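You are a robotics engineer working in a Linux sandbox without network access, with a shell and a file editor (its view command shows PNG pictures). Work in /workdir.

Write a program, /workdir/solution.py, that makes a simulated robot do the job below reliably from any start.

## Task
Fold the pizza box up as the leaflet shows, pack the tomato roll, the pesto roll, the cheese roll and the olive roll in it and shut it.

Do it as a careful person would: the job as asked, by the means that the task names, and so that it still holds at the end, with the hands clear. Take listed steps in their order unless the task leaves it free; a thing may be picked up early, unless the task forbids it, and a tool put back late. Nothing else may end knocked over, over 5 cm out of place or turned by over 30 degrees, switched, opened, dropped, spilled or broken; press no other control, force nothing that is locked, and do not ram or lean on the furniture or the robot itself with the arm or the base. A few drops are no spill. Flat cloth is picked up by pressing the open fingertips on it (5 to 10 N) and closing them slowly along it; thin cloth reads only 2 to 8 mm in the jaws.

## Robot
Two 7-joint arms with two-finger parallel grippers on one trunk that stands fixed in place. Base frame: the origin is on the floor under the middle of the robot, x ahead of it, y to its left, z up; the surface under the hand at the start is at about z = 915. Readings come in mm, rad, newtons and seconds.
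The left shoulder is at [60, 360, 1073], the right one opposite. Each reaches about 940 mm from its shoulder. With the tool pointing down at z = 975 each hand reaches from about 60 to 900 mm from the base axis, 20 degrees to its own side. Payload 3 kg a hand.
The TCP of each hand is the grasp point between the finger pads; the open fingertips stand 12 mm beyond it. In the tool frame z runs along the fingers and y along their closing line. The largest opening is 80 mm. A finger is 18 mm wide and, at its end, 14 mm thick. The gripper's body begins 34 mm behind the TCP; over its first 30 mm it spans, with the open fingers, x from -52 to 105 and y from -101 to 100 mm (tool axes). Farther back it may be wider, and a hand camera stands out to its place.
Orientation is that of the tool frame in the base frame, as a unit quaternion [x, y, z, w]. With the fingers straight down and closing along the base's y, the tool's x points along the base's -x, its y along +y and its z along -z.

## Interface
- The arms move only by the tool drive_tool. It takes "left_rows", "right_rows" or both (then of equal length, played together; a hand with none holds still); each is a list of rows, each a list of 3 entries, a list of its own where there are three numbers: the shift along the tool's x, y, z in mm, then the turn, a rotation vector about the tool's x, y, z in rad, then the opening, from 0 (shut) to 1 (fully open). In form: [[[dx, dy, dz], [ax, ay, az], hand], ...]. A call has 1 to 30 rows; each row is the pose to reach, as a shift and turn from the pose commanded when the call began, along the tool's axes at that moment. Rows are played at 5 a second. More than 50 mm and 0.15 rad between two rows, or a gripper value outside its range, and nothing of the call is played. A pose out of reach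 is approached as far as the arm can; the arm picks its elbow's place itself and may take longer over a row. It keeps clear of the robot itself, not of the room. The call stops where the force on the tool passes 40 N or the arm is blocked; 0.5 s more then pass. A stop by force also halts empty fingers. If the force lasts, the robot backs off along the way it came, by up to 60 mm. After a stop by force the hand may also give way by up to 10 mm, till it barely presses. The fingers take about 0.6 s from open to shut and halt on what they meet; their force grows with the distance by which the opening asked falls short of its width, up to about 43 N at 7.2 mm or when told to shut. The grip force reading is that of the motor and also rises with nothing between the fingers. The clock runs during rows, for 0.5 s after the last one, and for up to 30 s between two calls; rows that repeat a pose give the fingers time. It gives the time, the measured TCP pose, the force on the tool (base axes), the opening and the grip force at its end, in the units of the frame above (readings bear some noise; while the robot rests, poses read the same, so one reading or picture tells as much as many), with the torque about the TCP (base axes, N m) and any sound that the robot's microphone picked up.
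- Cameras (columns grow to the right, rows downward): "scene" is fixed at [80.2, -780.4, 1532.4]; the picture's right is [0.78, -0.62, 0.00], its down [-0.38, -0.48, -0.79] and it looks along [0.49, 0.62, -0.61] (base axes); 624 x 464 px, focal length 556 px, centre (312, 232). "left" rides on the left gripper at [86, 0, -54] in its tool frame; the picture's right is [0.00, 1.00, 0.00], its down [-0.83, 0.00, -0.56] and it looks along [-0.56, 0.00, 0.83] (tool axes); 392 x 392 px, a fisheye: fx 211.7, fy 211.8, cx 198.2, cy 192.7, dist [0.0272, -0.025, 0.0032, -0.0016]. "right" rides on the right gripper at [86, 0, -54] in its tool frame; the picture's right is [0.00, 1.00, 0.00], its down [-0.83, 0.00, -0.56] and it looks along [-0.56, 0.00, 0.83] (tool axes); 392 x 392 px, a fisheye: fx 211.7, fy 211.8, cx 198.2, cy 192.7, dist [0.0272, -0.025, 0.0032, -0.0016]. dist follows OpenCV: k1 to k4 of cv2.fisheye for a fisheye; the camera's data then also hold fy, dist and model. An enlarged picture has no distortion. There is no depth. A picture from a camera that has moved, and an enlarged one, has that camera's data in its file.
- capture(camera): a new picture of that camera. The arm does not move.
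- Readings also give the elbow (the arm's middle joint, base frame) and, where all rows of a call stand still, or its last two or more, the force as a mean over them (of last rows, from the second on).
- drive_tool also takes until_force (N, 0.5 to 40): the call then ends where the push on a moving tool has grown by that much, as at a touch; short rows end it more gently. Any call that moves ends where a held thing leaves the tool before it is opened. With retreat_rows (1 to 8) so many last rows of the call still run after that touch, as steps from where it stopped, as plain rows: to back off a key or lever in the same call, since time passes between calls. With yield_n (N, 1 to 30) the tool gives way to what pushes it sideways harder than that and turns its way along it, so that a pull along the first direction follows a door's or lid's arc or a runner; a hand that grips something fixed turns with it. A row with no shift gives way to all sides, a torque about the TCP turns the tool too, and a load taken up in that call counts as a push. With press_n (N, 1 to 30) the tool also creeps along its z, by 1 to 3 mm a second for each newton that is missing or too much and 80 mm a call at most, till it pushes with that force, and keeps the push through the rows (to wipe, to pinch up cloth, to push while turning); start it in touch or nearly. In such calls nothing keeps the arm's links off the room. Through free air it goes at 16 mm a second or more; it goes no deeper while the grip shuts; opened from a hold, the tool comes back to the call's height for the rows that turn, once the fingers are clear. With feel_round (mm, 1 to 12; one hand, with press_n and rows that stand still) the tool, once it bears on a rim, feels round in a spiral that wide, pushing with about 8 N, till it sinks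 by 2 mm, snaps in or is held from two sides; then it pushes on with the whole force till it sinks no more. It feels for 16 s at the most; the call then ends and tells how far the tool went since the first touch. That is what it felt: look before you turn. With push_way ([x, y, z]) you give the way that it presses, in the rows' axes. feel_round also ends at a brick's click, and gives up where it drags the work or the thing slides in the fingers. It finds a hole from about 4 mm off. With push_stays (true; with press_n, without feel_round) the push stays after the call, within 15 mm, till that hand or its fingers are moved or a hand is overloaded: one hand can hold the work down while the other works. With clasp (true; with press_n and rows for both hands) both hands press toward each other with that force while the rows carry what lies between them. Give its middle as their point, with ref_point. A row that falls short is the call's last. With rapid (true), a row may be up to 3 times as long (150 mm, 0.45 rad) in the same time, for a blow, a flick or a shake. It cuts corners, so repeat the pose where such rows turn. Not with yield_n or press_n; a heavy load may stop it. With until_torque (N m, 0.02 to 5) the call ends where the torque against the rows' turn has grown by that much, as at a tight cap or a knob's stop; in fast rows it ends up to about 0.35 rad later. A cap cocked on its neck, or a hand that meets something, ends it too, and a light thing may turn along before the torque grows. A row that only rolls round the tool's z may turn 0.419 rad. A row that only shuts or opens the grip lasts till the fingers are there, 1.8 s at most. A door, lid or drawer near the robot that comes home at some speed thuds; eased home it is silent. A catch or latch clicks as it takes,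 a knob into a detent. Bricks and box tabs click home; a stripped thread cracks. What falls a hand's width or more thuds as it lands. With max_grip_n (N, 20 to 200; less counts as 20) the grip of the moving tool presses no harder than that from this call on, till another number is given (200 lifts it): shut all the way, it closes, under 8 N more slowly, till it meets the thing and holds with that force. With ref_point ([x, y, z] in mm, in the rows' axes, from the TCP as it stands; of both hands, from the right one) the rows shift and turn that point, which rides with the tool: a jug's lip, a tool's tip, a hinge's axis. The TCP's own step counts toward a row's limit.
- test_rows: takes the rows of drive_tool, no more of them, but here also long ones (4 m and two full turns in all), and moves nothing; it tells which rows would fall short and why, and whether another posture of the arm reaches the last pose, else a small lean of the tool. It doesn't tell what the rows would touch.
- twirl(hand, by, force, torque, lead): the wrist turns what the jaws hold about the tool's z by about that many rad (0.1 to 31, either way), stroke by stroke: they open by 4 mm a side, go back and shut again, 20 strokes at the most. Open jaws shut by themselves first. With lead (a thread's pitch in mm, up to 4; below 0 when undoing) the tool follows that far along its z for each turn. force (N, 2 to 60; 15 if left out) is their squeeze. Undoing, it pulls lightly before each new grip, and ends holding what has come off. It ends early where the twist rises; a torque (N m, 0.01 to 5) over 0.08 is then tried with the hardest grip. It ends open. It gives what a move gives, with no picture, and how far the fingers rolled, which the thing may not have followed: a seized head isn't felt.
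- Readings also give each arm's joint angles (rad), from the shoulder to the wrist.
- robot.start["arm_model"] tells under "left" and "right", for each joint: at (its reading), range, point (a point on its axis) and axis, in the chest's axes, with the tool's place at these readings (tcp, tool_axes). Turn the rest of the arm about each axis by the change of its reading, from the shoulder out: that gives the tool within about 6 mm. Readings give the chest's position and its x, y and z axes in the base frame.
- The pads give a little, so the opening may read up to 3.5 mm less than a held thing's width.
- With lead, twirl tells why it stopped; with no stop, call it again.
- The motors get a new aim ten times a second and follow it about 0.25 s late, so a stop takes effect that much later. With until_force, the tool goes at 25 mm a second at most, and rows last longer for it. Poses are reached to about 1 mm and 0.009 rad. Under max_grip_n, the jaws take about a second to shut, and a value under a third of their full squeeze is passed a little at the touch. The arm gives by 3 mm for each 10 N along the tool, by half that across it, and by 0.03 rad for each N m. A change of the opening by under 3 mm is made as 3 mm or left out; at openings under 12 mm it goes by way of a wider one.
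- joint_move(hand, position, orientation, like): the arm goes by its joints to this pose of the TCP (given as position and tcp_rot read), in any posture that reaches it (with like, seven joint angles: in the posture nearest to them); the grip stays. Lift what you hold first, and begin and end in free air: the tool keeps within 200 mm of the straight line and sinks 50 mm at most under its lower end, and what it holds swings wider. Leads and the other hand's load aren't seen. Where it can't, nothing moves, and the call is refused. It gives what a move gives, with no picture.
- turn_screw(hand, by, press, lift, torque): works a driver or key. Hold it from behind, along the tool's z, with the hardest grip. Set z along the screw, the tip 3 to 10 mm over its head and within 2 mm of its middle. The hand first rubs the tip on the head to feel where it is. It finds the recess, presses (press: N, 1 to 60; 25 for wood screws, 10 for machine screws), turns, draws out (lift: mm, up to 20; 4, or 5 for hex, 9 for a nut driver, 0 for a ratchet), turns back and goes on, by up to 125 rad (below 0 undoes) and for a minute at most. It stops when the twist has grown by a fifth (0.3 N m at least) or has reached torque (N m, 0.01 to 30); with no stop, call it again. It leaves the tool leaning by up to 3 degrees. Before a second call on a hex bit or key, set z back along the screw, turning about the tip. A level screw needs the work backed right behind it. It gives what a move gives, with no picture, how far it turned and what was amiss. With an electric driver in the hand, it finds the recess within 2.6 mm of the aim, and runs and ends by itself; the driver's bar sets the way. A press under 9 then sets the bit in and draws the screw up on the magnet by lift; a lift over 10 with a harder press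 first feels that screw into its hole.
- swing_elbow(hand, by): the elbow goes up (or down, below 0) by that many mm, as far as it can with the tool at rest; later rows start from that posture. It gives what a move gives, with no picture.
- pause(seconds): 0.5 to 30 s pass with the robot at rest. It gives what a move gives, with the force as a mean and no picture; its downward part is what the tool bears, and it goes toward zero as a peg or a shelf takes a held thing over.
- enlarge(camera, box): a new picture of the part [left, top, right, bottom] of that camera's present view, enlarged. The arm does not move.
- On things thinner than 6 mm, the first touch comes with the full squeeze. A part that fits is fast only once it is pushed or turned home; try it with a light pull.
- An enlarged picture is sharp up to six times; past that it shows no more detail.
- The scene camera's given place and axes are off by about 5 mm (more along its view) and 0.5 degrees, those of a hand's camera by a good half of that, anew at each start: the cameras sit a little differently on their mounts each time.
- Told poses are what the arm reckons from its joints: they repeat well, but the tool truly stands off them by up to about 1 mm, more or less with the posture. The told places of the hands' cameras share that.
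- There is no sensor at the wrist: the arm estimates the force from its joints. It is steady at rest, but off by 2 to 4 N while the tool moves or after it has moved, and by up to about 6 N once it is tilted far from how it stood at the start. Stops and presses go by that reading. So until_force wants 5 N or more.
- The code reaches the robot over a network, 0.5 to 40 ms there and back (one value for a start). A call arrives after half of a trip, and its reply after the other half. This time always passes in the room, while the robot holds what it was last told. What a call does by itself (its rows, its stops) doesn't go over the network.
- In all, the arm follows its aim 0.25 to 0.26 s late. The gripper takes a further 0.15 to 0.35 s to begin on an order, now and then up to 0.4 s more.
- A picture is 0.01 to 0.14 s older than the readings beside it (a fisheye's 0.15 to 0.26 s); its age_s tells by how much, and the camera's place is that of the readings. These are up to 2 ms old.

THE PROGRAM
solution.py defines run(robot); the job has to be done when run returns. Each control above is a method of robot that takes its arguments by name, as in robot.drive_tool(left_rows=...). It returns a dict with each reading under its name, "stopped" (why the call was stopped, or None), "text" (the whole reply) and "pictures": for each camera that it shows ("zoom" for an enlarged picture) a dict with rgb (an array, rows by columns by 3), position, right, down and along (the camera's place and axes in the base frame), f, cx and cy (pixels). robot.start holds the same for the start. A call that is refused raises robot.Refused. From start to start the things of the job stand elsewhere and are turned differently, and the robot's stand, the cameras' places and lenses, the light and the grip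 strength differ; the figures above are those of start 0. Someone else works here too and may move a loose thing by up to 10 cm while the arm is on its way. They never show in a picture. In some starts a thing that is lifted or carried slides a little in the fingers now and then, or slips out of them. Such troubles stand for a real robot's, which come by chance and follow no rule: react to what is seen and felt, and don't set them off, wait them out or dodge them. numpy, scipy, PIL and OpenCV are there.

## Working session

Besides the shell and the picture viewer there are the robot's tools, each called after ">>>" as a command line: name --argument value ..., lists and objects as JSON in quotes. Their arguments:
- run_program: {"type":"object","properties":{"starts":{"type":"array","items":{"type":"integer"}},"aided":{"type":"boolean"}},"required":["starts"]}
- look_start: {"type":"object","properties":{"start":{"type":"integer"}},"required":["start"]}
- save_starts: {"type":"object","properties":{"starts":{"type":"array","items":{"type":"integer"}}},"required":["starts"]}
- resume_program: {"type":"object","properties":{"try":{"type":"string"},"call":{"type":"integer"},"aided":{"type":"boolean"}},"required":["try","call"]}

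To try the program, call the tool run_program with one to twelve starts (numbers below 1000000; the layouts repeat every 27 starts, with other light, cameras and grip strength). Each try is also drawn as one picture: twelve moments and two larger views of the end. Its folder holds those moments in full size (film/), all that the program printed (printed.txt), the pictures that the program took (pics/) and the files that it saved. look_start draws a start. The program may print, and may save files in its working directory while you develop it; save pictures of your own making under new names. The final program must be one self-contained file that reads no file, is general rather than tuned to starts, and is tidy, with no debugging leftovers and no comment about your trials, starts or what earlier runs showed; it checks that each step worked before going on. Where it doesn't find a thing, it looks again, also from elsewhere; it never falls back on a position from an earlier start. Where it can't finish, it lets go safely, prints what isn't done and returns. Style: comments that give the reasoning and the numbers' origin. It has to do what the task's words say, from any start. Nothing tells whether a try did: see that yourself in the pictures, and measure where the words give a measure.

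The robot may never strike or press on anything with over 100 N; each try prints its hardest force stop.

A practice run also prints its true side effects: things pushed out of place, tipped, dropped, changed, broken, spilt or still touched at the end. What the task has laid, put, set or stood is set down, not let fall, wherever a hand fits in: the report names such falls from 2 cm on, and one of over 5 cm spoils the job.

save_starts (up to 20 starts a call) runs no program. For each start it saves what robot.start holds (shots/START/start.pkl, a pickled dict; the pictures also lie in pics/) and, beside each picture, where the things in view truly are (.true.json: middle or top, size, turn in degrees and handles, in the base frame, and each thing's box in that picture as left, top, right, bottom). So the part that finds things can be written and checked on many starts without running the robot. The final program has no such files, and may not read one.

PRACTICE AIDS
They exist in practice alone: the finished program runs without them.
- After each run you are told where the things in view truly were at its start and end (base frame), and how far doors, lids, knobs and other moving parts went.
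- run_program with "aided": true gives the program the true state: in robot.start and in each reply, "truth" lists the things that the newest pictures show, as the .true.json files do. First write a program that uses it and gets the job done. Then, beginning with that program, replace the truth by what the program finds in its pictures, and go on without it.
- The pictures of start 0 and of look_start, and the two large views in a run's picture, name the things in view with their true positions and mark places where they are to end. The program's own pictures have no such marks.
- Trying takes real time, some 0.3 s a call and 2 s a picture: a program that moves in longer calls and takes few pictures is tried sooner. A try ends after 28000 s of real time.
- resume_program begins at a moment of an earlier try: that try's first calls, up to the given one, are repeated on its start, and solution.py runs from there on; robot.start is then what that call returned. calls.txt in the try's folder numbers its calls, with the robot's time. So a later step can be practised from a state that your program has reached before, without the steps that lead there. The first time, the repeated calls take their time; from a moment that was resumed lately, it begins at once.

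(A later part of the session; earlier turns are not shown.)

```bash
cd /workdir && cat dev/s2.py; echo ------; cat dev/fake.py; echo -----; cat dev/dry.py; echo ----; cat dev/tv.py; echo ---; cat dev/sheet.py; cat dev/lg.sh
```

```text
def cs(a): return np.array([np.cos(np.radians(a)),np.sin(np.radians(a))])
def wall(g,op,v=-60,r=28,a=-90,N=(86.5,1.5),tilt=0):
    # face grip on the near side, which points g degrees above +u
    p=np.array(N)+r*cs(g)
    return ([p[0],v,p[1]],ry(90-g)@rx(tilt)@down(a),op)
def about(pose,C,R,shift=(0,0,0)):
    C=np.array(C,float); return (C+R@(np.array(pose[0])-C)+shift,R@pose[1],pose[2])
def up(pose,dz,op=None): return (np.array(pose[0],float)+[0,0,dz],pose[1],pose[2] if op is None else op)
XE=435; TL=25; VG=-65
def lg(g,op,**k): return wall(g,op,v=VG,tilt=TL,**{'r':24,**k})
def reach(d,h,p): return np.linalg.norm(d.W(p)[:2]-[60,360 if h=='left' else -360])
def A(d):
    global TL
    xe=XE; yc=d.c[1]+5; TL=np.clip((-60-yc)/6,0,28)
    ln=np.clip((reach(d,'right',[-155,45,0])-730)/3.5,0,28); D=ry(ln)@down(180); z=.5+9*np.sin(np.radians(ln))
    d.go(right=[([-80,45,200],ry(ln)@down(90),1),([-158,45,60],D,1),([-158,45,z+8],D)])
    d.go(right=[([-158,45,z],D)],step=3)
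    d.go(right=[([-143,45,z],D)],step=4)
    d.c=np.array([xe+76.5,yc,915.]); d.R=rz(180)
    d.go(right=[([-143,45,z],D)],step=8,tag='drag'); D=down(180)
    d.go(right=[([-148,45,30],D),([-130,45,100],D)])
    d.look('right'); d.frame()
    P=rx(-18)@D
    d.go(left=[([180,-200,200],ry(45)@rx(TL)@down(-90),.35),lg(0,.35,r=80)],right=[([-100,95,15],P,0)],tag='pre')
    d.go(right=[([-100,95,6],P)],step=4)
    d.go(right=[(d.tip('right'),P)],hold=3,tag='hold',press_n=12,push_stays=True)
    d.go(left=[lg(0,.35)],step=15)
    d.go(left=[lg(0,0)],hold=3,tag='grip')
    Fc=np.array([-86.5,1.5])
    d.go(left=[lg(b,0,N=Fc+173*cs(b)) for b in np.arange(5,50.1,5)],step=20,hold=10,tag='lift'); d.zoom([0,50,60],220)
    d.go(left=[lg(max(b,12),0,N=Fc+173*cs(b)) for b in np.arange(40,-1,-10)],step=30,hold=3,tag='down')
    d.go(right=[([-100,95,60],P),([-140,20,70],D,0)]); d.sync('right'); d.zoom([0,50,20],200)
    k=np.clip(reach(d,'right',[-115,-126,0])-755,0,50)
    if k>0: d.c[0]-=k; d.go(left=[lg(12,0)],step=20)
def relocate(d):
    d.c[0]=XE+76.5; d.go(left=[lg(12,0),lg(40,0)])
    d.c[0]=max(XE+90,540)
    d.go(left=[lg(66,0),lg(100,0)],step=25,hold=8,tag='slide'); d.go(left=[lg(80,0)])
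def sidepush(s,a,v,A):
    r=47.5 if a<90 else 36; p=np.array([86.5,1.5])+r*cs(a)+1.5*cs(a-90)
    if a<90: p[1]-=11
    return ([s*(p[0]+9),v,p[1]],down(A),0)
def Bf(d,a0=20):
    q=sidepush(-1,a0,-15,180); p=np.array(q[0])+[-10,0,0]
    d.go(right=[(p+[0,0,40],q[1],0),(p,q[1],0)],step=20)
    d.go(right=[sidepush(-1,a,-15,180) for a in np.arange(a0,61,6)],step=8,tag='far 60')
    d.go(right=[sidepush(-1,a,-15,180) for a in(68,76,85,95,105,115,125,132,138,146)],step=8,hold=20,tag='far 146'); d.zoom([-50,0,20],130)
    d.go(right=[sidepush(-1,a,-15,180) for a in(120,100,85,70)]+[([-125,-15,90],down(180),0)],step=15); d.zoom([-50,0,20],130)
def earaxes(s,t,e): return np.array([s*cs(e)[0],t*cs(e)[1],0]),np.array([-s*cs(e)[1],t*cs(e)[0],0])
def earpose(s,t,e,sig=80,r=38,off=0):
    h=12+7*np.sin(np.radians(min(e,90))); n,dr=earaxes(s,t,e)
    k=min(e,100); m=np.radians(e-k)
    p=np.array([s*(86.5+30/np.tan(np.radians(sig))),t*88,h])+r*dr+(1.5+9*np.cos(m)+18*np.sin(m)+off)*n
    return (p,down(s*t*k)@ry(-8*max(0,1-e/70)),0)
def padpose(s,t,e,sig=84,r=36,off=0):
    # the pad of one finger of the open hand pushes the ear
    h=8+7*np.sin(np.radians(min(e,90))); n,dr=earaxes(s,t,e); k=min(e,90); m=np.radians(e-k); nk,dk=earaxes(s,t,k)
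    p=np.array([s*(86.5+h/np.tan(np.radians(sig))),t*88,h])+r*dr+(1.5+9*np.sin(m)+off)*n
    L=rv(np.cross([0,0,1],nk)*np.radians(9*max(0,1-e/90)))
    return (p-40*L@nk,L@down(90+s*t*k),1)
def ear(d,h,s,t,f=earpose,top=127.5):
    q=f(s,t,0,off=16)
    d.go(**{h:[up(q,70),q]})
    d.go(**{h:[f(s,t,e) for e in np.arange(0,top+.1,7.5)]},hold=12,step=14,astep=.14,tag=f'ear {s} {t}')
    d.zoom([s*50,t*90,20],100)
    d.go(**{h:[f(s,t,e) for e in np.linspace(top,55,6)[1:]]+[up(f(s,t,55),70)]},step=30,astep=.14)
def rgrip(op,g=80,v=58,tilt=-25): return wall(g,op,v=v,r=24,a=90,tilt=tilt)
def swap(d):
    d.go(left=[lg(55,0)]); d.go(left=[lg(55,.4)],hold=2); d.go(left=[lg(55,.4,r=90),([130,-190,100],down(-30),0)])
    q=rgrip(.4,60); d.go(right=[([150,120,120],q[1],.4),(q[0]+60*np.array([.5,0,.87]),q[1],.4)]); d.go(right=[q],step=25)
    d.go(right=[rgrip(0,60)],hold=3,tag='rgrip'); d.go(right=[rgrip(0)]); d.zoom([0,0,20],150)
def regrip(d,g,a,b):
    d.go(right=[rgrip(0,g,*a)]); d.go(right=[rgrip(.2,g,*a)],hold=2); d.go(right=[rgrip(.2,g,*b)],step=25); d.go(right=[rgrip(0,g,*b)],hold=3)
def pitch(d,P=55):
    d.go(left=[([60,-450,280],down(-60),1)])
    regrip(d,62,(58,-25),(-45,-5))
    way=[about(rgrip(0,62,-45,-5),[0,-91.5,1.5],rx(p),[0,0,min(1,p/20)]) for p in np.arange(0,P+.1,5)]
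    d.go(right=way,hold=10,tag='pitch'); d.zoom([0,-50,60],200)
    d.go(right=way[::-1],step=30); d.zoom([0,-90,20],130)
    regrip(d,62,(-45,-5),(58,-25)); d.zoom([0,-90,20],130)
def dirn(a): return np.array([-cs(a)[0],cs(a)[1]])
C0=np.array([-91.5,1.5])
def chain(a,b,r): return C0+48*dirn(a)+7*dirn(a+b/2)+r*dirn(a+b)
def finger(p,lean,w,off,u=0):
    # the point of the inner finger's tip that lies off mm behind its pad face is put at p=(v,z)
    R=rx(lean)@down(0); y=rx(lean)@np.array([0,1.,0])
    return (np.array([u,p[0],p[1]])-y*(w/2+off),R,w/80)
def E1(d,a0=26):
    W=50
    def p1(a): return finger(C0+102.5*dirn(a)+[-1.5,-11],0,W,15)
    q=p1(a0); p=np.array(q[0])+[0,-14,0]
    d.go(left=[(p+[0,0,80],q[1],W/80),(p,q[1],W/80)])
    d.go(left=[p1(a) for a in np.arange(a0,74.1,6)],tag='p1',step=12); d.zoom([0,-90,40],130)
    d.go(right=[rgrip(0,90)],tag='wall'); 
    d.go(left=[p1(a) for a in(80,86,90)],tag='p1b',step=12,hold=3); d.zoom([0,-90,40],130)
def E2(d):
    W=50
    def p2(b): return finger(chain(90,b,37+max(0,b-60)/3)+1.5*dirn(b),0,W,15)
    for B in((10,20,30,40),(50,60,70,80,90)):
        d.go(left=[p2(b) for b in B],tag=f'p2 {B[-1]}',hold=1,step=8); d.zoom([0,-90,40],130)
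def E3(d):
    def inner(b):
        v,z=chain(90,b,32+3*(b-90)/90)+1.5*dirn(b); vo=-93.5-6*max(0,(120-b)/30); return finger((v,z),0,v-vo,0)
    for B in((96,102,108,114,120),(125,130,135,140,145,150),(155,160,165,170,175,180)):
        d.go(left=[inner(b) for b in B],tag=f'p3 {B[-1]}',hold=2); d.zoom([0,-90,40],130)
    q=inner(180)
    d.go(left=[(q[0],q[1],0)],hold=4,tag='pinch'); d.zoom([0,-90,40],130)
    d.go(left=[(q[0],q[1],.4)],hold=3); d.go(left=[up(q,100,.4)])
    d.zoom([0,-90,40],130); d.look('left')
------
# kinematic stand-in for the robot: reach, joint limits and clearances, no physics
import numpy as np,pickle,sys
from scipy.spatial.transform import Rotation as Rot
DH=[(0,.333,0),(0,0,-90),(0,.316,90),(.0825,0,90),(-.0825,.384,-90),(0,0,90),(.088,0,90)]
LO=np.array([-2.862,-1.728,-2.862,-3.037,-2.862,.017,-2.862]); HI=np.array([2.862,1.728,2.862,-.105,2.862,3.717,2.862])
SP={1:[(0,-.08,0,.055),(0,-.03,0,.06),(0,0,-.12,.06),(0,0,-.17,.06),(0,0,-.25,.07)],2:[(0,0,.03,.055),(0,0,.08,.055),(0,-.12,0,.055),(0,-.17,0,.055)],
3:[(0,0,-.06,.05),(0,0,-.1,.06),(.08,.06,0,.052),(.08,.02,0,.052)],4:[(0,0,.02,.052),(0,0,.06,.052),(-.08,.095,0,.055),(-.08,.06,0,.052)],
5:[(0,.03,0,.05),(0,.082,0,.05),(0,0,-.22,.055),(0,.03,-.17,.055),(0,.05,-.12,.048),(0,.06,-.06,.048)],
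6:[(0,0,0,.05),(.04,.015,0,.05),(.085,.035,0,.05),(.085,-.02,0,.05)],7:[(0,0,.07,.046),(.02,.04,.08,.025),(.04,.02,.08,.025),(.04,.06,.085,.02),(.06,.04,.085,.02)]}
HS=[(0,y,z,r) for y in(-78,-45,-15,15,45,78) for z,r in((-57,24),(-80,26))]+[(86,0,-60,20),(60,0,-70,16),(0,0,0,14),(0,0,-20,20)]
def Tm(a,d,al,q):
    ca,sa=np.cos(np.radians(al)),np.sin(np.radians(al)); c,s=np.cos(q),np.sin(q)
    return np.array([[c,-s,0,a*1000],[s*ca,c*ca,-sa,-sa*d*1000],[s*sa,c*sa,ca,ca*d*1000],[0,0,0,1]])
class Arm:
    def __init__(s,h,j):
        s.h=h; s.g=1 if h=='right' else -1; s.B=np.eye(4); s.B[:3,3]=[60,-360*s.g,740]
        s.q=np.array([s.g*j[0],j[1],s.g*j[2],-j[3],s.g*j[4],np.pi-j[5],s.g*(j[6]+np.pi/4)])
        s.E=np.eye(4); s.E[2,3]=207; s.E[:3,:3]=Rot.from_rotvec([0,0,np.pi-s.g*np.pi/4]).as_matrix()
    def fk(s,q):
        T=s.B; L=[]
        for (a,d,al),x in zip(DH,q): T=T@Tm(a,d,al,x); L.append(T)
        return L,T@s.E
    def ik(s,p,R):
        q=s.q.copy()
        for i in range(60):
            L,T=s.fk(q); e=np.r_[(p-T[:3,3])/300,Rot.from_matrix(R@T[:3,:3].T).as_rotvec()]
            if i>4 and np.linalg.norm(e)<3e-4: break
            O=np.array([l[:3,3] for l in L]); Z=np.array([l[:3,2] for l in L])
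            J=np.r_[np.cross(Z,T[:3,3]-O).T/300,Z.T]
            x=(2*q-LO-HI)/(HI-LO)
            if q[3]>-.48 and (np.linalg.pinv(J)@e)[3]>0: J[:,3]=0
            W=np.diag(np.where(abs(x)>.985,.02,1)); Ji=W@J.T@np.linalg.inv(J@W@J.T+(2e-4+.05*(e@e)*(i>8))*np.eye(6))
            dq=Ji@e
            if i<5:
                y=np.cross([0,0,1.],O[4]-O[1]); y/=np.linalg.norm(y); g=np.r_[np.cross(Z[:3],O[3]-O[:3])@y/300,0,0,0,0]
                n=-.25*x**15-.6*g*((O[3]-O[1])@y/300); n[2]-=.1*q[2]
                dq=dq+(np.eye(7)-Ji@J)@n
            dq*=min(1,.2/max(1e-9,abs(dq).max())); q=np.clip(q+dq,LO,HI); q[3]=min(q[3],-.47)
        L,T=s.fk(q); e=np.linalg.norm(p-T[:3,3])+300*np.linalg.norm(Rot.from_matrix(R@T[:3,:3].T).as_rotvec())
        if e<25: s.q=q
        return e
    def spheres(s):
        L,T=s.fk(s.q); o=[]
        for k,v in SP.items():
            v=np.array(v)*1000; o.append(np.c_[v[:,:3]@L[k-1][:3,:3].T+L[k-1][:3,3],v[:,3],np.full(len(v),k)])
        v=np.array(HS,float); o.append(np.c_[v[:,:3]@T[:3,:3].T+T[:3,3],v[:,3],np.full(len(v),8)])
        return np.vstack(o)
class Refused(Exception): pass
class Fake:
    fake=True; Refused=Refused
    def __init__(s,start=0,box=None,xe=435,say=True):
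        st=pickle.load(open(f'/workdir/shots/{start}/start.pkl','rb')); s.A={h:Arm(h,st[h+'_joint angles']) for h in('left','right')}
        s.w={'left':80,'right':80}; s.t=0; s.box=box; s.xe=xe; s.cmd={h:a.fk(a.q)[1] for h,a in s.A.items()}; s.pics=st['pictures']; s.start=s.reply(); s.rep=''
    def reply(s):
        r={'stopped':None,'text':'','t':round(s.t,1),'pictures':s.pics,'truth':[{'name':'pizza box','centre':[s.box[0],s.box[1],916],'yaw':s.box[2],'tilt':0}]}
        for h,a in s.A.items():
            T=s.cmd[h]; r.update({h+'_position':T[:3,3].tolist(),h+'_tcp_rot':Rot.from_matrix(T[:3,:3]).as_quat().tolist(),h+'_ft_force':[0,0,0],h+'_torque':[0,0,0],h+'_gripper_width':s.w[h],h+'_grip_force':0,h+'_joint angles':a.q.tolist(),h+'_elbow':a.fk(a.q)[0][3][:3,3].tolist()})
        return r
    def capture(s,**k): return s.reply()
    enlarge=pause=capture
    def gap(s):
        a,b=s.A['left'].spheres(),s.A['right'].spheres(); D=np.linalg.norm(a[:,None,:3]-b[None,:,:3],axis=2)-a[:,None,3]-b[None,:,3]
        i,j=np.unravel_index(D.argmin(),D.shape); return D[i,j],int(a[i,4]),int(b[j,4])
    def drive_tool(s,left_rows=None,right_rows=None,**k):
        rows={h:r for h,r in(('left',left_rows),('right',right_rows)) if r}; c0=dict(s.cmd); g=(999,0,0); err={h:0 for h in rows}; lim={h:(9,0) for h in rows}; low={h:999 for h in rows}
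        for i in range(len(next(iter(rows.values())))):
            for h,r in rows.items():
                D=np.eye(4); D[:3,3]=r[i][0]; D[:3,:3]=Rot.from_rotvec(r[i][1]).as_matrix(); T=c0[h]@D
                assert np.linalg.norm(T[:3,3]-s.cmd[h][:3,3])<50.01, 'row too long'
                s.cmd[h]=T; s.w[h]=max(2.6,80*r[i][2]); a=s.A[h]
                err[h]=max(err[h],a.ik(T[:3,3],T[:3,:3])); m=np.minimum(a.q-LO,HI-a.q); m[3]=min(m[3],-.47-a.q[3]); lim[h]=min(lim[h],(m.min(),m.argmin()+1))
                P=a.spheres(); P=P[(P[:,4]>2)&((P[:,4]<8)|(P[:,3]>20))]; dx=np.maximum(0,s.xe-P[:,0]); low[h]=min(low[h],(np.hypot(dx,np.maximum(0,P[:,2]-915))-P[:,3]).min())
            g=min(g,s.gap()); s.t+=.2
        s.t+=.5; s.res=(g,err,lim,low)
        s.rep=f'gap {g[0]:.0f} L{g[1]}R{g[2]} '+' '.join(f"{h[0]}: "+(f'ERR {err[h]:.0f} ' if err[h]>1 else '')+f'lim {lim[h][0]:.2f} j{lim[h][1]} low {low[h]:.0f}' for h in rows)
        return s.reply()
-----
import sys,os; sys.path.insert(0,'/workdir/dev'); from fake import *
# usage: dry.py [all] start:xe:xc ...   runs solution.py on the stand-in
BOX={0:(628,-220,174,435),1:(725,-241,193,585),4:(625,-111,182,435),6:(534,-223,176,285),7:(715,-87,150,535),8:(728,-338,195,585),3:(621,-218,190,385),12:(674,-289,157,535)}
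os.chdir('/tmp'); every='all' in sys.argv
for a in [a for a in sys.argv[1:] if a!='all']:
    n=int(a) if ',' not in a else 0; B=BOX[n] if ',' not in a else (int(a.split(',')[0])+190,int(a.split(',')[1]),180,int(a.split(',')[0])); G={}; exec(open('/workdir/solution.py').read(),G); f=Fake(n,B[:3],B[3]); G['XE']=B[3]; print('start',a)
    go=G['Dev'].go; fr=G['Dev'].frame; dt=f.drive_tool; reps=[]
    def dt2(**k):
        r=dt(**k); g,err,lim,low=f.res; reps.append((f.rep,g[0]<35 or max(err.values())>1 or min(low.values())<5)); return r
    f.drive_tool=dt2
    def go2(s,*a,**k):
        reps.clear(); r=go(s,*a,**k)
        for rep,bad in reps:
            if bad or (every and k.get('tag')): print('  ',s.n,k.get('tag',''),rep)
        return r
    G['Dev'].go=go2; G['Dev'].frame=lambda s: None if hasattr(s,'c') else fr(s)
    G['run'](f); print('   t',round(f.t))
----
import sys,glob,json,time,pickle
exec(open('src/a_model.py').read()+open('src/b_vision.py').read()+open('src/c_things.py').read())
np.set_printoptions(precision=2,suppress=True,linewidth=200)
def load(f,mount=np.zeros(6)):
    C=json.load(open(f[:-4]+'.json')); C={k:np.array(v) if isinstance(v,list) else v for k,v in C.items()}; C['rgb']=cv2.imread(f)[...,::-1]; return View(C,mount)
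def draw(v,fit,k=2):
    im=cv2.resize(v.rgb[...,::-1].astype('u1'),None,fx=k,fy=k,interpolation=cv2.INTER_CUBIC); v=View(v.lens,fit.mount); c=Contour(v,fit.frame,fit.angles,3); P,_,N=rim_points(fit.angles)
    for p in v.project(fit.frame.to_room(P)): cv2.circle(im,tuple(((p+.5)*k-.5).round().astype(int).tolist()),0,(255,200,0),-1)
    for p,ok in zip(c.edge,c.clear): cv2.circle(im,tuple(((p+.5)*k-.5).round().astype(int).tolist()),1,(0,255,0) if ok else (0,0,255),-1)
    return im[:260*k]
def truth(n):
    return [t for c in('scene','left','right') for t in json.load(open(f'shots/{n}/pics/000_{c}.true.json'))['things'] if t['name']=='pizza box'][0]
---
import sys,glob
from PIL import Image,ImageDraw
# usage: sheet.py run [cols] [w] [pattern/ids...]
run=sorted(glob.glob(f'/workdir/runs/{int(sys.argv[1]):03d}_*'))[0]
cols=int(sys.argv[2]); w=int(sys.argv[3]); sel=sys.argv[4:]
fs=[f for f in sorted(glob.glob(run+'/pics/*.png')) if not f.split('/')[-1].startswith('000')]
if sel and sel[0]=='film': fs=sorted(glob.glob(run+'/film/*.png')); sel=sel[1:]
if sel:
    if sel[0].isdigit(): fs=[f for f in fs if int(f.split('/')[-1].split('_')[0]) in map(int,sel)]
    else: fs=[f for f in fs if sel[0] in f.split('/')[-1]]
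ims=[Image.open(f).convert('RGB') for f in fs]
h=max(int(w*i.height/i.width) for i in ims) if all(i.width==i.height for i in ims) else int(w*464/624)
W=Image.new('RGB',(w*cols,h*((len(ims)+cols-1)//cols)))
for k,(i,f) in enumerate(zip(ims,fs)):
    s=min(w/i.width,h/i.height); i=i.resize((int(i.width*s),int(i.height*s)),Image.LANCZOS); ImageDraw.Draw(i).text((3,3),f.split('/')[-1][:-4],fill=(255,255,0)); W.paste(i,((k%cols)*w,(k//cols)*h))
W.save('/workdir/pics/s.png'); print(W.size,len(ims))
#!/bin/bash
# show only tagged moves, pictures and trouble; $3: angle names to hide
grep -vE "^# [0-9]+  t [0-9.]+ [LR] tip.* g [0-9.]+ other [0-9]+  $" runs/$(printf %03d $((10#$1)))_*/log.txt | sed -E "s/(${3:-zzz})=[0-9-]+ //g; s/\.0([],])/\1/g; s/  +/ /g" | cut -c1-${2:-260}
```

```bash
cd /workdir && sed -n '/^def main/,$p' runs/029_start0/solution.py; echo ----; bash dev/lg.sh 29 | tail -30; echo; sed -n '/^def main/,$p' runs/030_start0/solution.py; bash dev/lg.sh 30 | tail -20; sed -n '/^def main/,$p' runs/031_start0/solution.py; bash dev/lg.sh 31 | head -40
```

```text
def main(robot):
    d=Dev(robot); d.op['right']=0; d.c=np.array([543,-228,915.]); d.R=rz(180)
    d.zoom=lambda *a,**k: d.look('left')
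    def inner(b,r):
        v,z=chain(90,b,r)+1.5*dirn(b); vo=-93.5-6*max(0,(120-b)/30); return finger((v,z),0,v-vo,0)
    d.go(left=[inner(b,r) for b,r in((125,34),(132,35),(139,36),(146,37),(152,38))],hold=2,tag='152'); d.zoom()
    p=d.tip('left'); z=p[2]
    for w in(22,18,14,10,0):
        z+=.6
        d.go(left=[([0,-93.5+max(w,10)/2,z],down(0),w/80)],hold=2,tag=f'w {w}'); d.zoom()
    d.go(left=[([0,-88.5,z-3],down(0),0)],hold=2,tag=f'down'); d.zoom()
    d.go(left=[([0,-88.5,z],down(0),.5)],hold=3); d.go(left=[([0,-88.5,120],down(0),.5)]); d.zoom()
    d.go(right=[rgrip(.5,90,49)],hold=3); d.go(right=[up(rgrip(.5,90,49),100),([60,250,250],down(0),1)]); d.scene=d.look()['pictures']['scene']; Dev.zoom(d,[0,0,20],170)
----
# 1 152 t 159.9 L tip [ 0.1 -79.4 18.4] err [0.1 0.1 0.1] F [-2.7 1.1 7.2] w 27.8 g 1.0 other 12 
# 2 inner_wall=52 front_wall=90 wall_top=98 R_back_ear=72 R_side=90 R_front_ear=90 L_front_ear=90 L_side=90 L_back_ear=68 | box [543, -228, 916] 180.0 tilt 0
# 3 w 22 t 161.0 L tip [ 0.6 -81.9 17.7] err [ 0.5 0.6 -1.3] F [-2.5 2.8 2.3] w 23.0 g 4.4 other 13 
# 4 inner_wall=60 front_wall=90 wall_top=97 R_back_ear=72 R_side=90 R_front_ear=90 L_front_ear=90 L_side=90 L_back_ear=68 | box [543, -228, 916] 180.0 tilt 0
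# 5 w 18 t 162.7 L tip [ 0.7 -84.3 18.7] err [ 0.7 0.1 -0.9] F [-0.3 2.8 1.9] w 20.5 g 15.6 other 13 
# 6 inner_wall=68 front_wall=89 wall_top=93 R_back_ear=72 R_side=90 R_front_ear=90 L_front_ear=90 L_side=89 L_back_ear=68 | box [543, -227, 916] 180.0 tilt 0
# 7 w 14 t 164.3 L tip [ 0.5 -86.4 19.8] err [ 0.5 0. -0.4] F [-1.3 3.8 3.1] w 16.0 g 13.4 other 12 
# 8 inner_wall=90 front_wall=89 wall_top=78 R_back_ear=72 R_side=90 R_front_ear=90 L_front_ear=90 L_side=88 L_back_ear=68 | box [543, -227, 916] 180.0 tilt 0
# 9 w 10 t 165.9 L tip [ 0.4 -89.2 20.9] err [0. 0. 0.] F [-1.8 0.7 -0.1] w 9.0 g 42.9 other 2 stopped in row 3 (left hand): the held thing left the tool; the commanded pose is now the 
# 10 inner_wall=109 front_wall=90 wall_top=71 R_back_ear=72 R_side=90 R_front_ear=90 L_front_ear=90 L_side=88 | box [543, -227, 917] 180.0 tilt 0
# 11 inner_wall=109 front_wall=90 wall_top=71 R_back_ear=72 R_side=90 R_front_ear=90 L_front_ear=90 L_side=88 | box [543, -227, 917] 180.0 tilt 0
# 12 inner_wall=109 front_wall=90 wall_top=71 R_back_ear=72 R_side=90 R_front_ear=90 L_side=88 L_back_ear=68 | box [543, -227, 917] 180.0 tilt 0

def main(robot):
    d=Dev(robot); d.op['right']=0; d.op['left']=0; d.c=np.array([543,-227.5,915.]); d.R=rz(180)
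    d.zoom=lambda *a,**k: d.look('left')
    z=20.9
    d.go(left=[([0,-88.5,z-4],down(0),0)],hold=2,tag=f'down',ok=True); d.zoom()
    d.go(left=[([0,-88.5,z-4],down(0),.5)],hold=3,tag='open'); d.zoom(); d.go(left=[([0,-88.5,120],down(0),.5)]); d.zoom()
    d.go(right=[rgrip(.5,90,49)],hold=3); d.go(right=[up(rgrip(.5,90,49),100),([60,250,250],down(0),1)]); d.scene=d.look()['pictures']['scene']; Dev.zoom(d,[0,0,20],170)
# 1 down t 167.1 L tip [ -0.4 -88.6 18.3] err [-0.4 -0.1 1.4] F [ 0.5 -1.8 2.1] w 9.0 g 43.7 other 2 
# 2 inner_wall=103 front_wall=90 wall_top=77 R_back_ear=72 R_side=89 R_front_ear=90 L_front_ear=90 L_side=89 | box [544, -228, 917] 180.0 tilt 0
# 3 open t 169.4 L tip [ -0.4 -88.7 18.3] err [-0.4 -0.2 1.4] F [ 0.1 -1. -0.2] w 40.0 g 0.0 other 2 
# 4 inner_wall=101 front_wall=90 wall_top=78 R_back_ear=72 R_side=89 R_front_ear=90 L_front_ear=90 L_side=89 | box [543, -227, 917] 180.0 tilt 0
# 6 R_back_ear=72 R_side=89 wall_top=78 inner_wall=101 front_wall=90 L_front_ear=90 L_back_ear=68 L_side=89 | box [543, -227, 917] 180.0 tilt 0
# 9 wall_top=78 inner_wall=101 front_wall=90 L_front_ear=90 R_side=88 L_side=89 R_back_ear=72 L_back_ear=68 | box [544, -227, 916] 180.0 tilt 0
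# 10 wall_top=78 inner_wall=101 front_wall=90 L_front_ear=90 R_side=88 L_side=89 R_back_ear=72 L_back_ear=68 | box [544, -227, 916] 180.0 tilt 0
def main(robot):
    d=Dev(robot); d.op['right']=0; d.op['left']=0; d.c=np.array([543,-227.5,915.]); d.R=rz(180)
    seat(d)
    d.go(left=[([0,-88.5,75],down(0),.4)],hold=2); d.go(left=[([0,-88.5,20],down(0),.4)],step=20); d.go(left=[([0,-88.5,20],down(0),0)],hold=2)
    d.go(right=[rgrip(.5,90,49)],hold=3); d.go(right=[up(rgrip(.5,90,49),70)])
    earpinch(d,1); earpinch(d,-1)
# 4 seat t 170.8 L tip [ -0.9 -85.2 53. ] err [0. 0. 0.] F [-1.2 -0.8 1.4] w 0.0 g 33.8 other 2 stopped in row 3 (left hand): the force on the tool changed by as much as was asked; the c ['heard: click, click']
# 5 wall_top=81 inner_wall=98 front_wall=90 R_back_ear=72 R_side=89 R_front_ear=90 L_side=89 L_back_ear=68 | box [543, -227, 917] 180.0 tilt 0
# 7 wall_top=81 R_back_ear=72 R_side=89 inner_wall=98 front_wall=90 R_front_ear=90 L_side=89 L_back_ear=68 | box [544, -227, 917] 180.0 tilt 0
# 14 push t 182.8 R tip [73. 65.1 9.6] err [-1. 0.1 -0.4] F [-0.7 1.4 -0.5] w 45.4 g 0.3 other 1 
# 15 inner_wall=99 front_wall=90 R_back_ear=126 wall_top=82 R_front_ear=90 R_side=89 L_side=89 L_back_ear=68 | box [544, -227, 917] -180.0 tilt 0
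# 16 pinch 36 t 184.1 R tip [75.9 63. 9.5] err [-0.1 -0. -0.5] F [-0.8 0.4 -0.2] w 35.8 g 0.8 other 1 
# 17 inner_wall=99 front_wall=90 R_back_ear=136 wall_top=82 R_front_ear=90 R_side=89 L_side=89 L_back_ear=68 | box [544, -227, 917] -180.0 tilt 0
# 18 pinch 28 t 185.5 R tip [77.2 61.5 9.8] err [-0.3 -0. -0.2] F [-1.4 1.3 0.3] w 27.8 g 0.2 other 1 
# 19 inner_wall=99 front_wall=90 R_back_ear=144 wall_top=82 R_front_ear=90 R_side=89 L_side=89 L_back_ear=68 | box [544, -227, 917] -180.0 tilt 0
# 20 pinch 22 t 187.0 R tip [77.5 61.7 9.6] err [-0.5 0.7 -0.4] F [ 0.6 2.3 -0.1] w 22.1 g 1.0 other 3 
# 21 inner_wall=99 front_wall=90 R_back_ear=151 wall_top=82 R_front_ear=90 R_side=89 L_side=89 L_back_ear=68 | box [545, -227, 917] -179.0 tilt 0
# 22 pinch 0 t 188.5 R tip [78.8 60.2 9.4] err [ 0.8 -0.8 -0.6] F [4.7 1.3 0.6] w 10.2 g 42.9 other 5 
# 23 R_back_ear=172 inner_wall=99 front_wall=90 wall_top=82 R_front_ear=90 R_side=89 L_side=89 L_back_ear=68 | box [548, -226, 917] -179.0 tilt 0
# 24 held t 193.2 R tip [78.9 60.1 9.4] err [ 0.9 -0.9 -0.6] F [5.1 1.1 0.7] w 10.2 g 42.7 other 5 
# 25 R_back_ear=172 inner_wall=99 front_wall=90 wall_top=82 R_front_ear=90 R_side=89 L_side=89 L_back_ear=68 | box [548, -226, 917] -179.0 tilt 0
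# 28 inner_wall=99 front_wall=90 wall_top=82 R_front_ear=90 R_back_ear=101 R_side=89 L_side=89 L_back_ear=68 | box [545, -227, 917] -179.0 tilt 0
# 30 push t 201.0 R tip [-74.1 64.6 9.4] err [-0.1 -0.4 -0.6] F [0.7 2.4 1.2] w 46.4 g 0.1 other 3 
# 31 inner_wall=99 front_wall=90 L_back_ear=123 wall_top=82 R_front_ear=90 L_side=89 R_side=89 R_back_ear=101 L_lid_wing=10 | box [545, -227, 917] -179.0 tilt 0
# 32 pinch 36 t 202.7 R tip [-76.4 63.3 9.6] err [-0.4 0.3 -0.4] F [0.6 1.2 0.4] w 36.5 g 0.7 other 3 
# 33 inner_wall=99 front_wall=90 L_back_ear=132 wall_top=82 R_front_ear=90 L_side=89 R_side=89 R_back_ear=101 L_lid_wing=10 | box [545, -227, 917] -179.0 tilt 0
# 34 pinch 28 t 204.8 R tip [-78.1 61.3 9.6] err [-0.6 -0.2 -0.4] F [-0.2 1.9 -0.6] w 26.2 g 1.1 other 2 
# 35 inner_wall=99 front_wall=90 L_back_ear=145 wall_top=82 R_front_ear=90 L_side=89 R_side=89 R_back_ear=101 L_lid_wing=10 | box [543, -227, 917] 180.0 tilt 0
# 36 pinch 22 t 206.1 R tip [-78.6 61.5 9.5] err [-0.6 0.5 -0.5] F [-1.4 1.3 -0.9] w 20.8 g 1.6 other 3 
# 37 inner_wall=99 front_wall=90 L_back_ear=153 wall_top=82 R_front_ear=90 L_side=90 R_side=89 R_back_ear=101 L_lid_wing=10 | box [542, -227, 917] 179.0 tilt 0
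# 38 pinch 0 t 208.2 R tip [-80. 61.5 10. ] err [-2. 0.5 0. ] F [-5.2 1.3 0.4] w 10.6 g 38.2 other 6 
# 39 L_back_ear=172 inner_wall=99 front_wall=90 wall_top=82 R_front_ear=90 L_side=90 R_side=89 R_back_ear=101 L_lid_wing=10 | box [539, -228, 917] 179.0 tilt 0
# 40 held t 213.0 R tip [-80.1 61.5 10. ] err [-2.1 0.5 0. ] F [-5.4 1.1 0.4] w 10.6 g 38.7 other 6 
# 41 L_back_ear=172 inner_wall=99 front_wall=90 wall_top=82 R_front_ear=90 L_side=90 R_side=89 R_back_ear=101 L_lid_wing=10 | box [539, -228, 917] 179.0 tilt 0
# 44 inner_wall=99 front_wall=90 wall_top=82 R_front_ear=90 L_back_ear=102 R_side=89 L_side=91 L_lid_wing=10 R_back_ear=101 | box [544, -227, 917] -180.0 tilt 0
```

```bash
cd /workdir && for r in 032 033 034 035 041 043; do echo "== $r"; sed -n '/^def main/,$p' runs/${r}_start0/solution.py; done
```

```text
== 032
def main(robot):
    d=Dev(robot); d.op['left']=0; d.scene=d.look()['pictures']['scene']; d.c=np.array([544,-227.3,915.]); d.R=rz(180)
    if getattr(robot,'fake',0): d.go(left=[front(0)],right=[([0,200,150],down(90),1)])
    d.go(right=[([0,200,150],down(0),1)])
    d.c+=[0,100,0]; d.go(left=[front(0)],step=20)
    raise_lid(d)
    fold(d,(-1,0),81.5,[0,240,0],-90,6); fold(d,(1,0),81.5,[0,240,0],-90,6,40); fold(d,(0,1),312.6,[0,0,0],0,3,40)
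== 033
def main(robot):
    d=Dev(robot); d.op['left']=0; d.scene=d.look()['pictures']['scene']; d.c=np.array([546,-127.,915.]); d.R=rz(180)
    fold(d,(-1,0),81.5,[0,240,0],-90,6); d.frame(); fold(d,(1,0),81.5,[0,240,0],-90,6,40); d.frame(); fold(d,(0,1),312.6,[0,0,0],0,2.8,40); d.frame()
    reraise(d,20); shut(d)
== 034
def main(robot):
    d=Dev(robot); d.op['left']=0; d.scene=d.look()['pictures']['scene']; d.c=np.array([546,-127.,915.]); d.R=rz(180)
    fold(d,(1,0),81.5,[0,240,0],-90,6,25); fold(d,(0,1),312.6,[0,0,0],0,2.8,25)
    reraise(d,20); shut(d)
== 035
def main(robot):
    d=Dev(robot); d.op['left']=0; d.scene=d.look()['pictures']['scene']; d.c=np.array([546,-127.,915.]); d.R=rz(180)
    if getattr(robot,'fake',0): d.go(left=[front(0)],right=[([0,300,150],down(0),1)])
    reraise(d); shut(d)
== 041
def main(robot):
    d=Dev(robot); d.op['left']=0; d.scene=d.look()['pictures']['scene']; d.c=np.array([546,-127.,915.]); d.R=rz(180)
    if getattr(robot,'fake',0): d.go(left=[front(0)],right=[([0,300,150],down(0),1)])
    shut(d)
== 043
def main(robot):
    d=Dev(robot); d.op['left']=0; d.scene=d.look()['pictures']['scene']; d.c=np.array([546,-127.,915.]); d.R=rz(180)
    d.go(left=[front(.4)],hold=2); d.go(left=[front(.4,110),([0,-200,170],ry(-14)@down(0),1)],right=[([0,420,200],down(0),1)]); d.look('left')
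    for name,(su,sv),ws in(('tomato',(-1,1),(52,48.9,45.8)),('pesto',(1,1),(47.5,)),('cheese',(-1,-1),(54,50.9,47.8,44.7)),('olive',(1,-1),(53,49.9,46.8,43.7,40.6))):
        c=d.B(d.T[name+' roll']['centre']); print(name,c); a=-45*su*sv; D=down(a); O=62/80
        d.go(left=[([c[0],c[1],70],D,O),([c[0],c[1],11],D,O)],step=30)
        for w in ws: d.go(left=[([c[0],c[1],11],D,w/80)],hold=4,tag=f'grip {w}',ok=True)
        d.go(left=[([c[0],c[1],11],D)],hold=4,tag='still',ok=True); d.look('left')
        d.go(left=[([c[0],c[1],85],D)],tag='lifted',hold=2,ok=True)
        p=[33*su,33*sv]
        d.go(left=[(p+[85],D)],tag='over',ok=True)
        d.go(left=[(p+[30],D)],step=20,ok=True); d.go(left=[(p+[10],D)],step=6,tag='down',ok=True); d.look('left')
        d.go(left=[(p+[10],D,59/80)],hold=3,tag='open',ok=True); d.go(left=[(p+[85],D)]); d.look('left')
        print(d.B(d.T[name+' roll']['centre']))
    d.go(left=[([0,-200,170],down(0),1)]); d.zoom([0,0,20],130)
```

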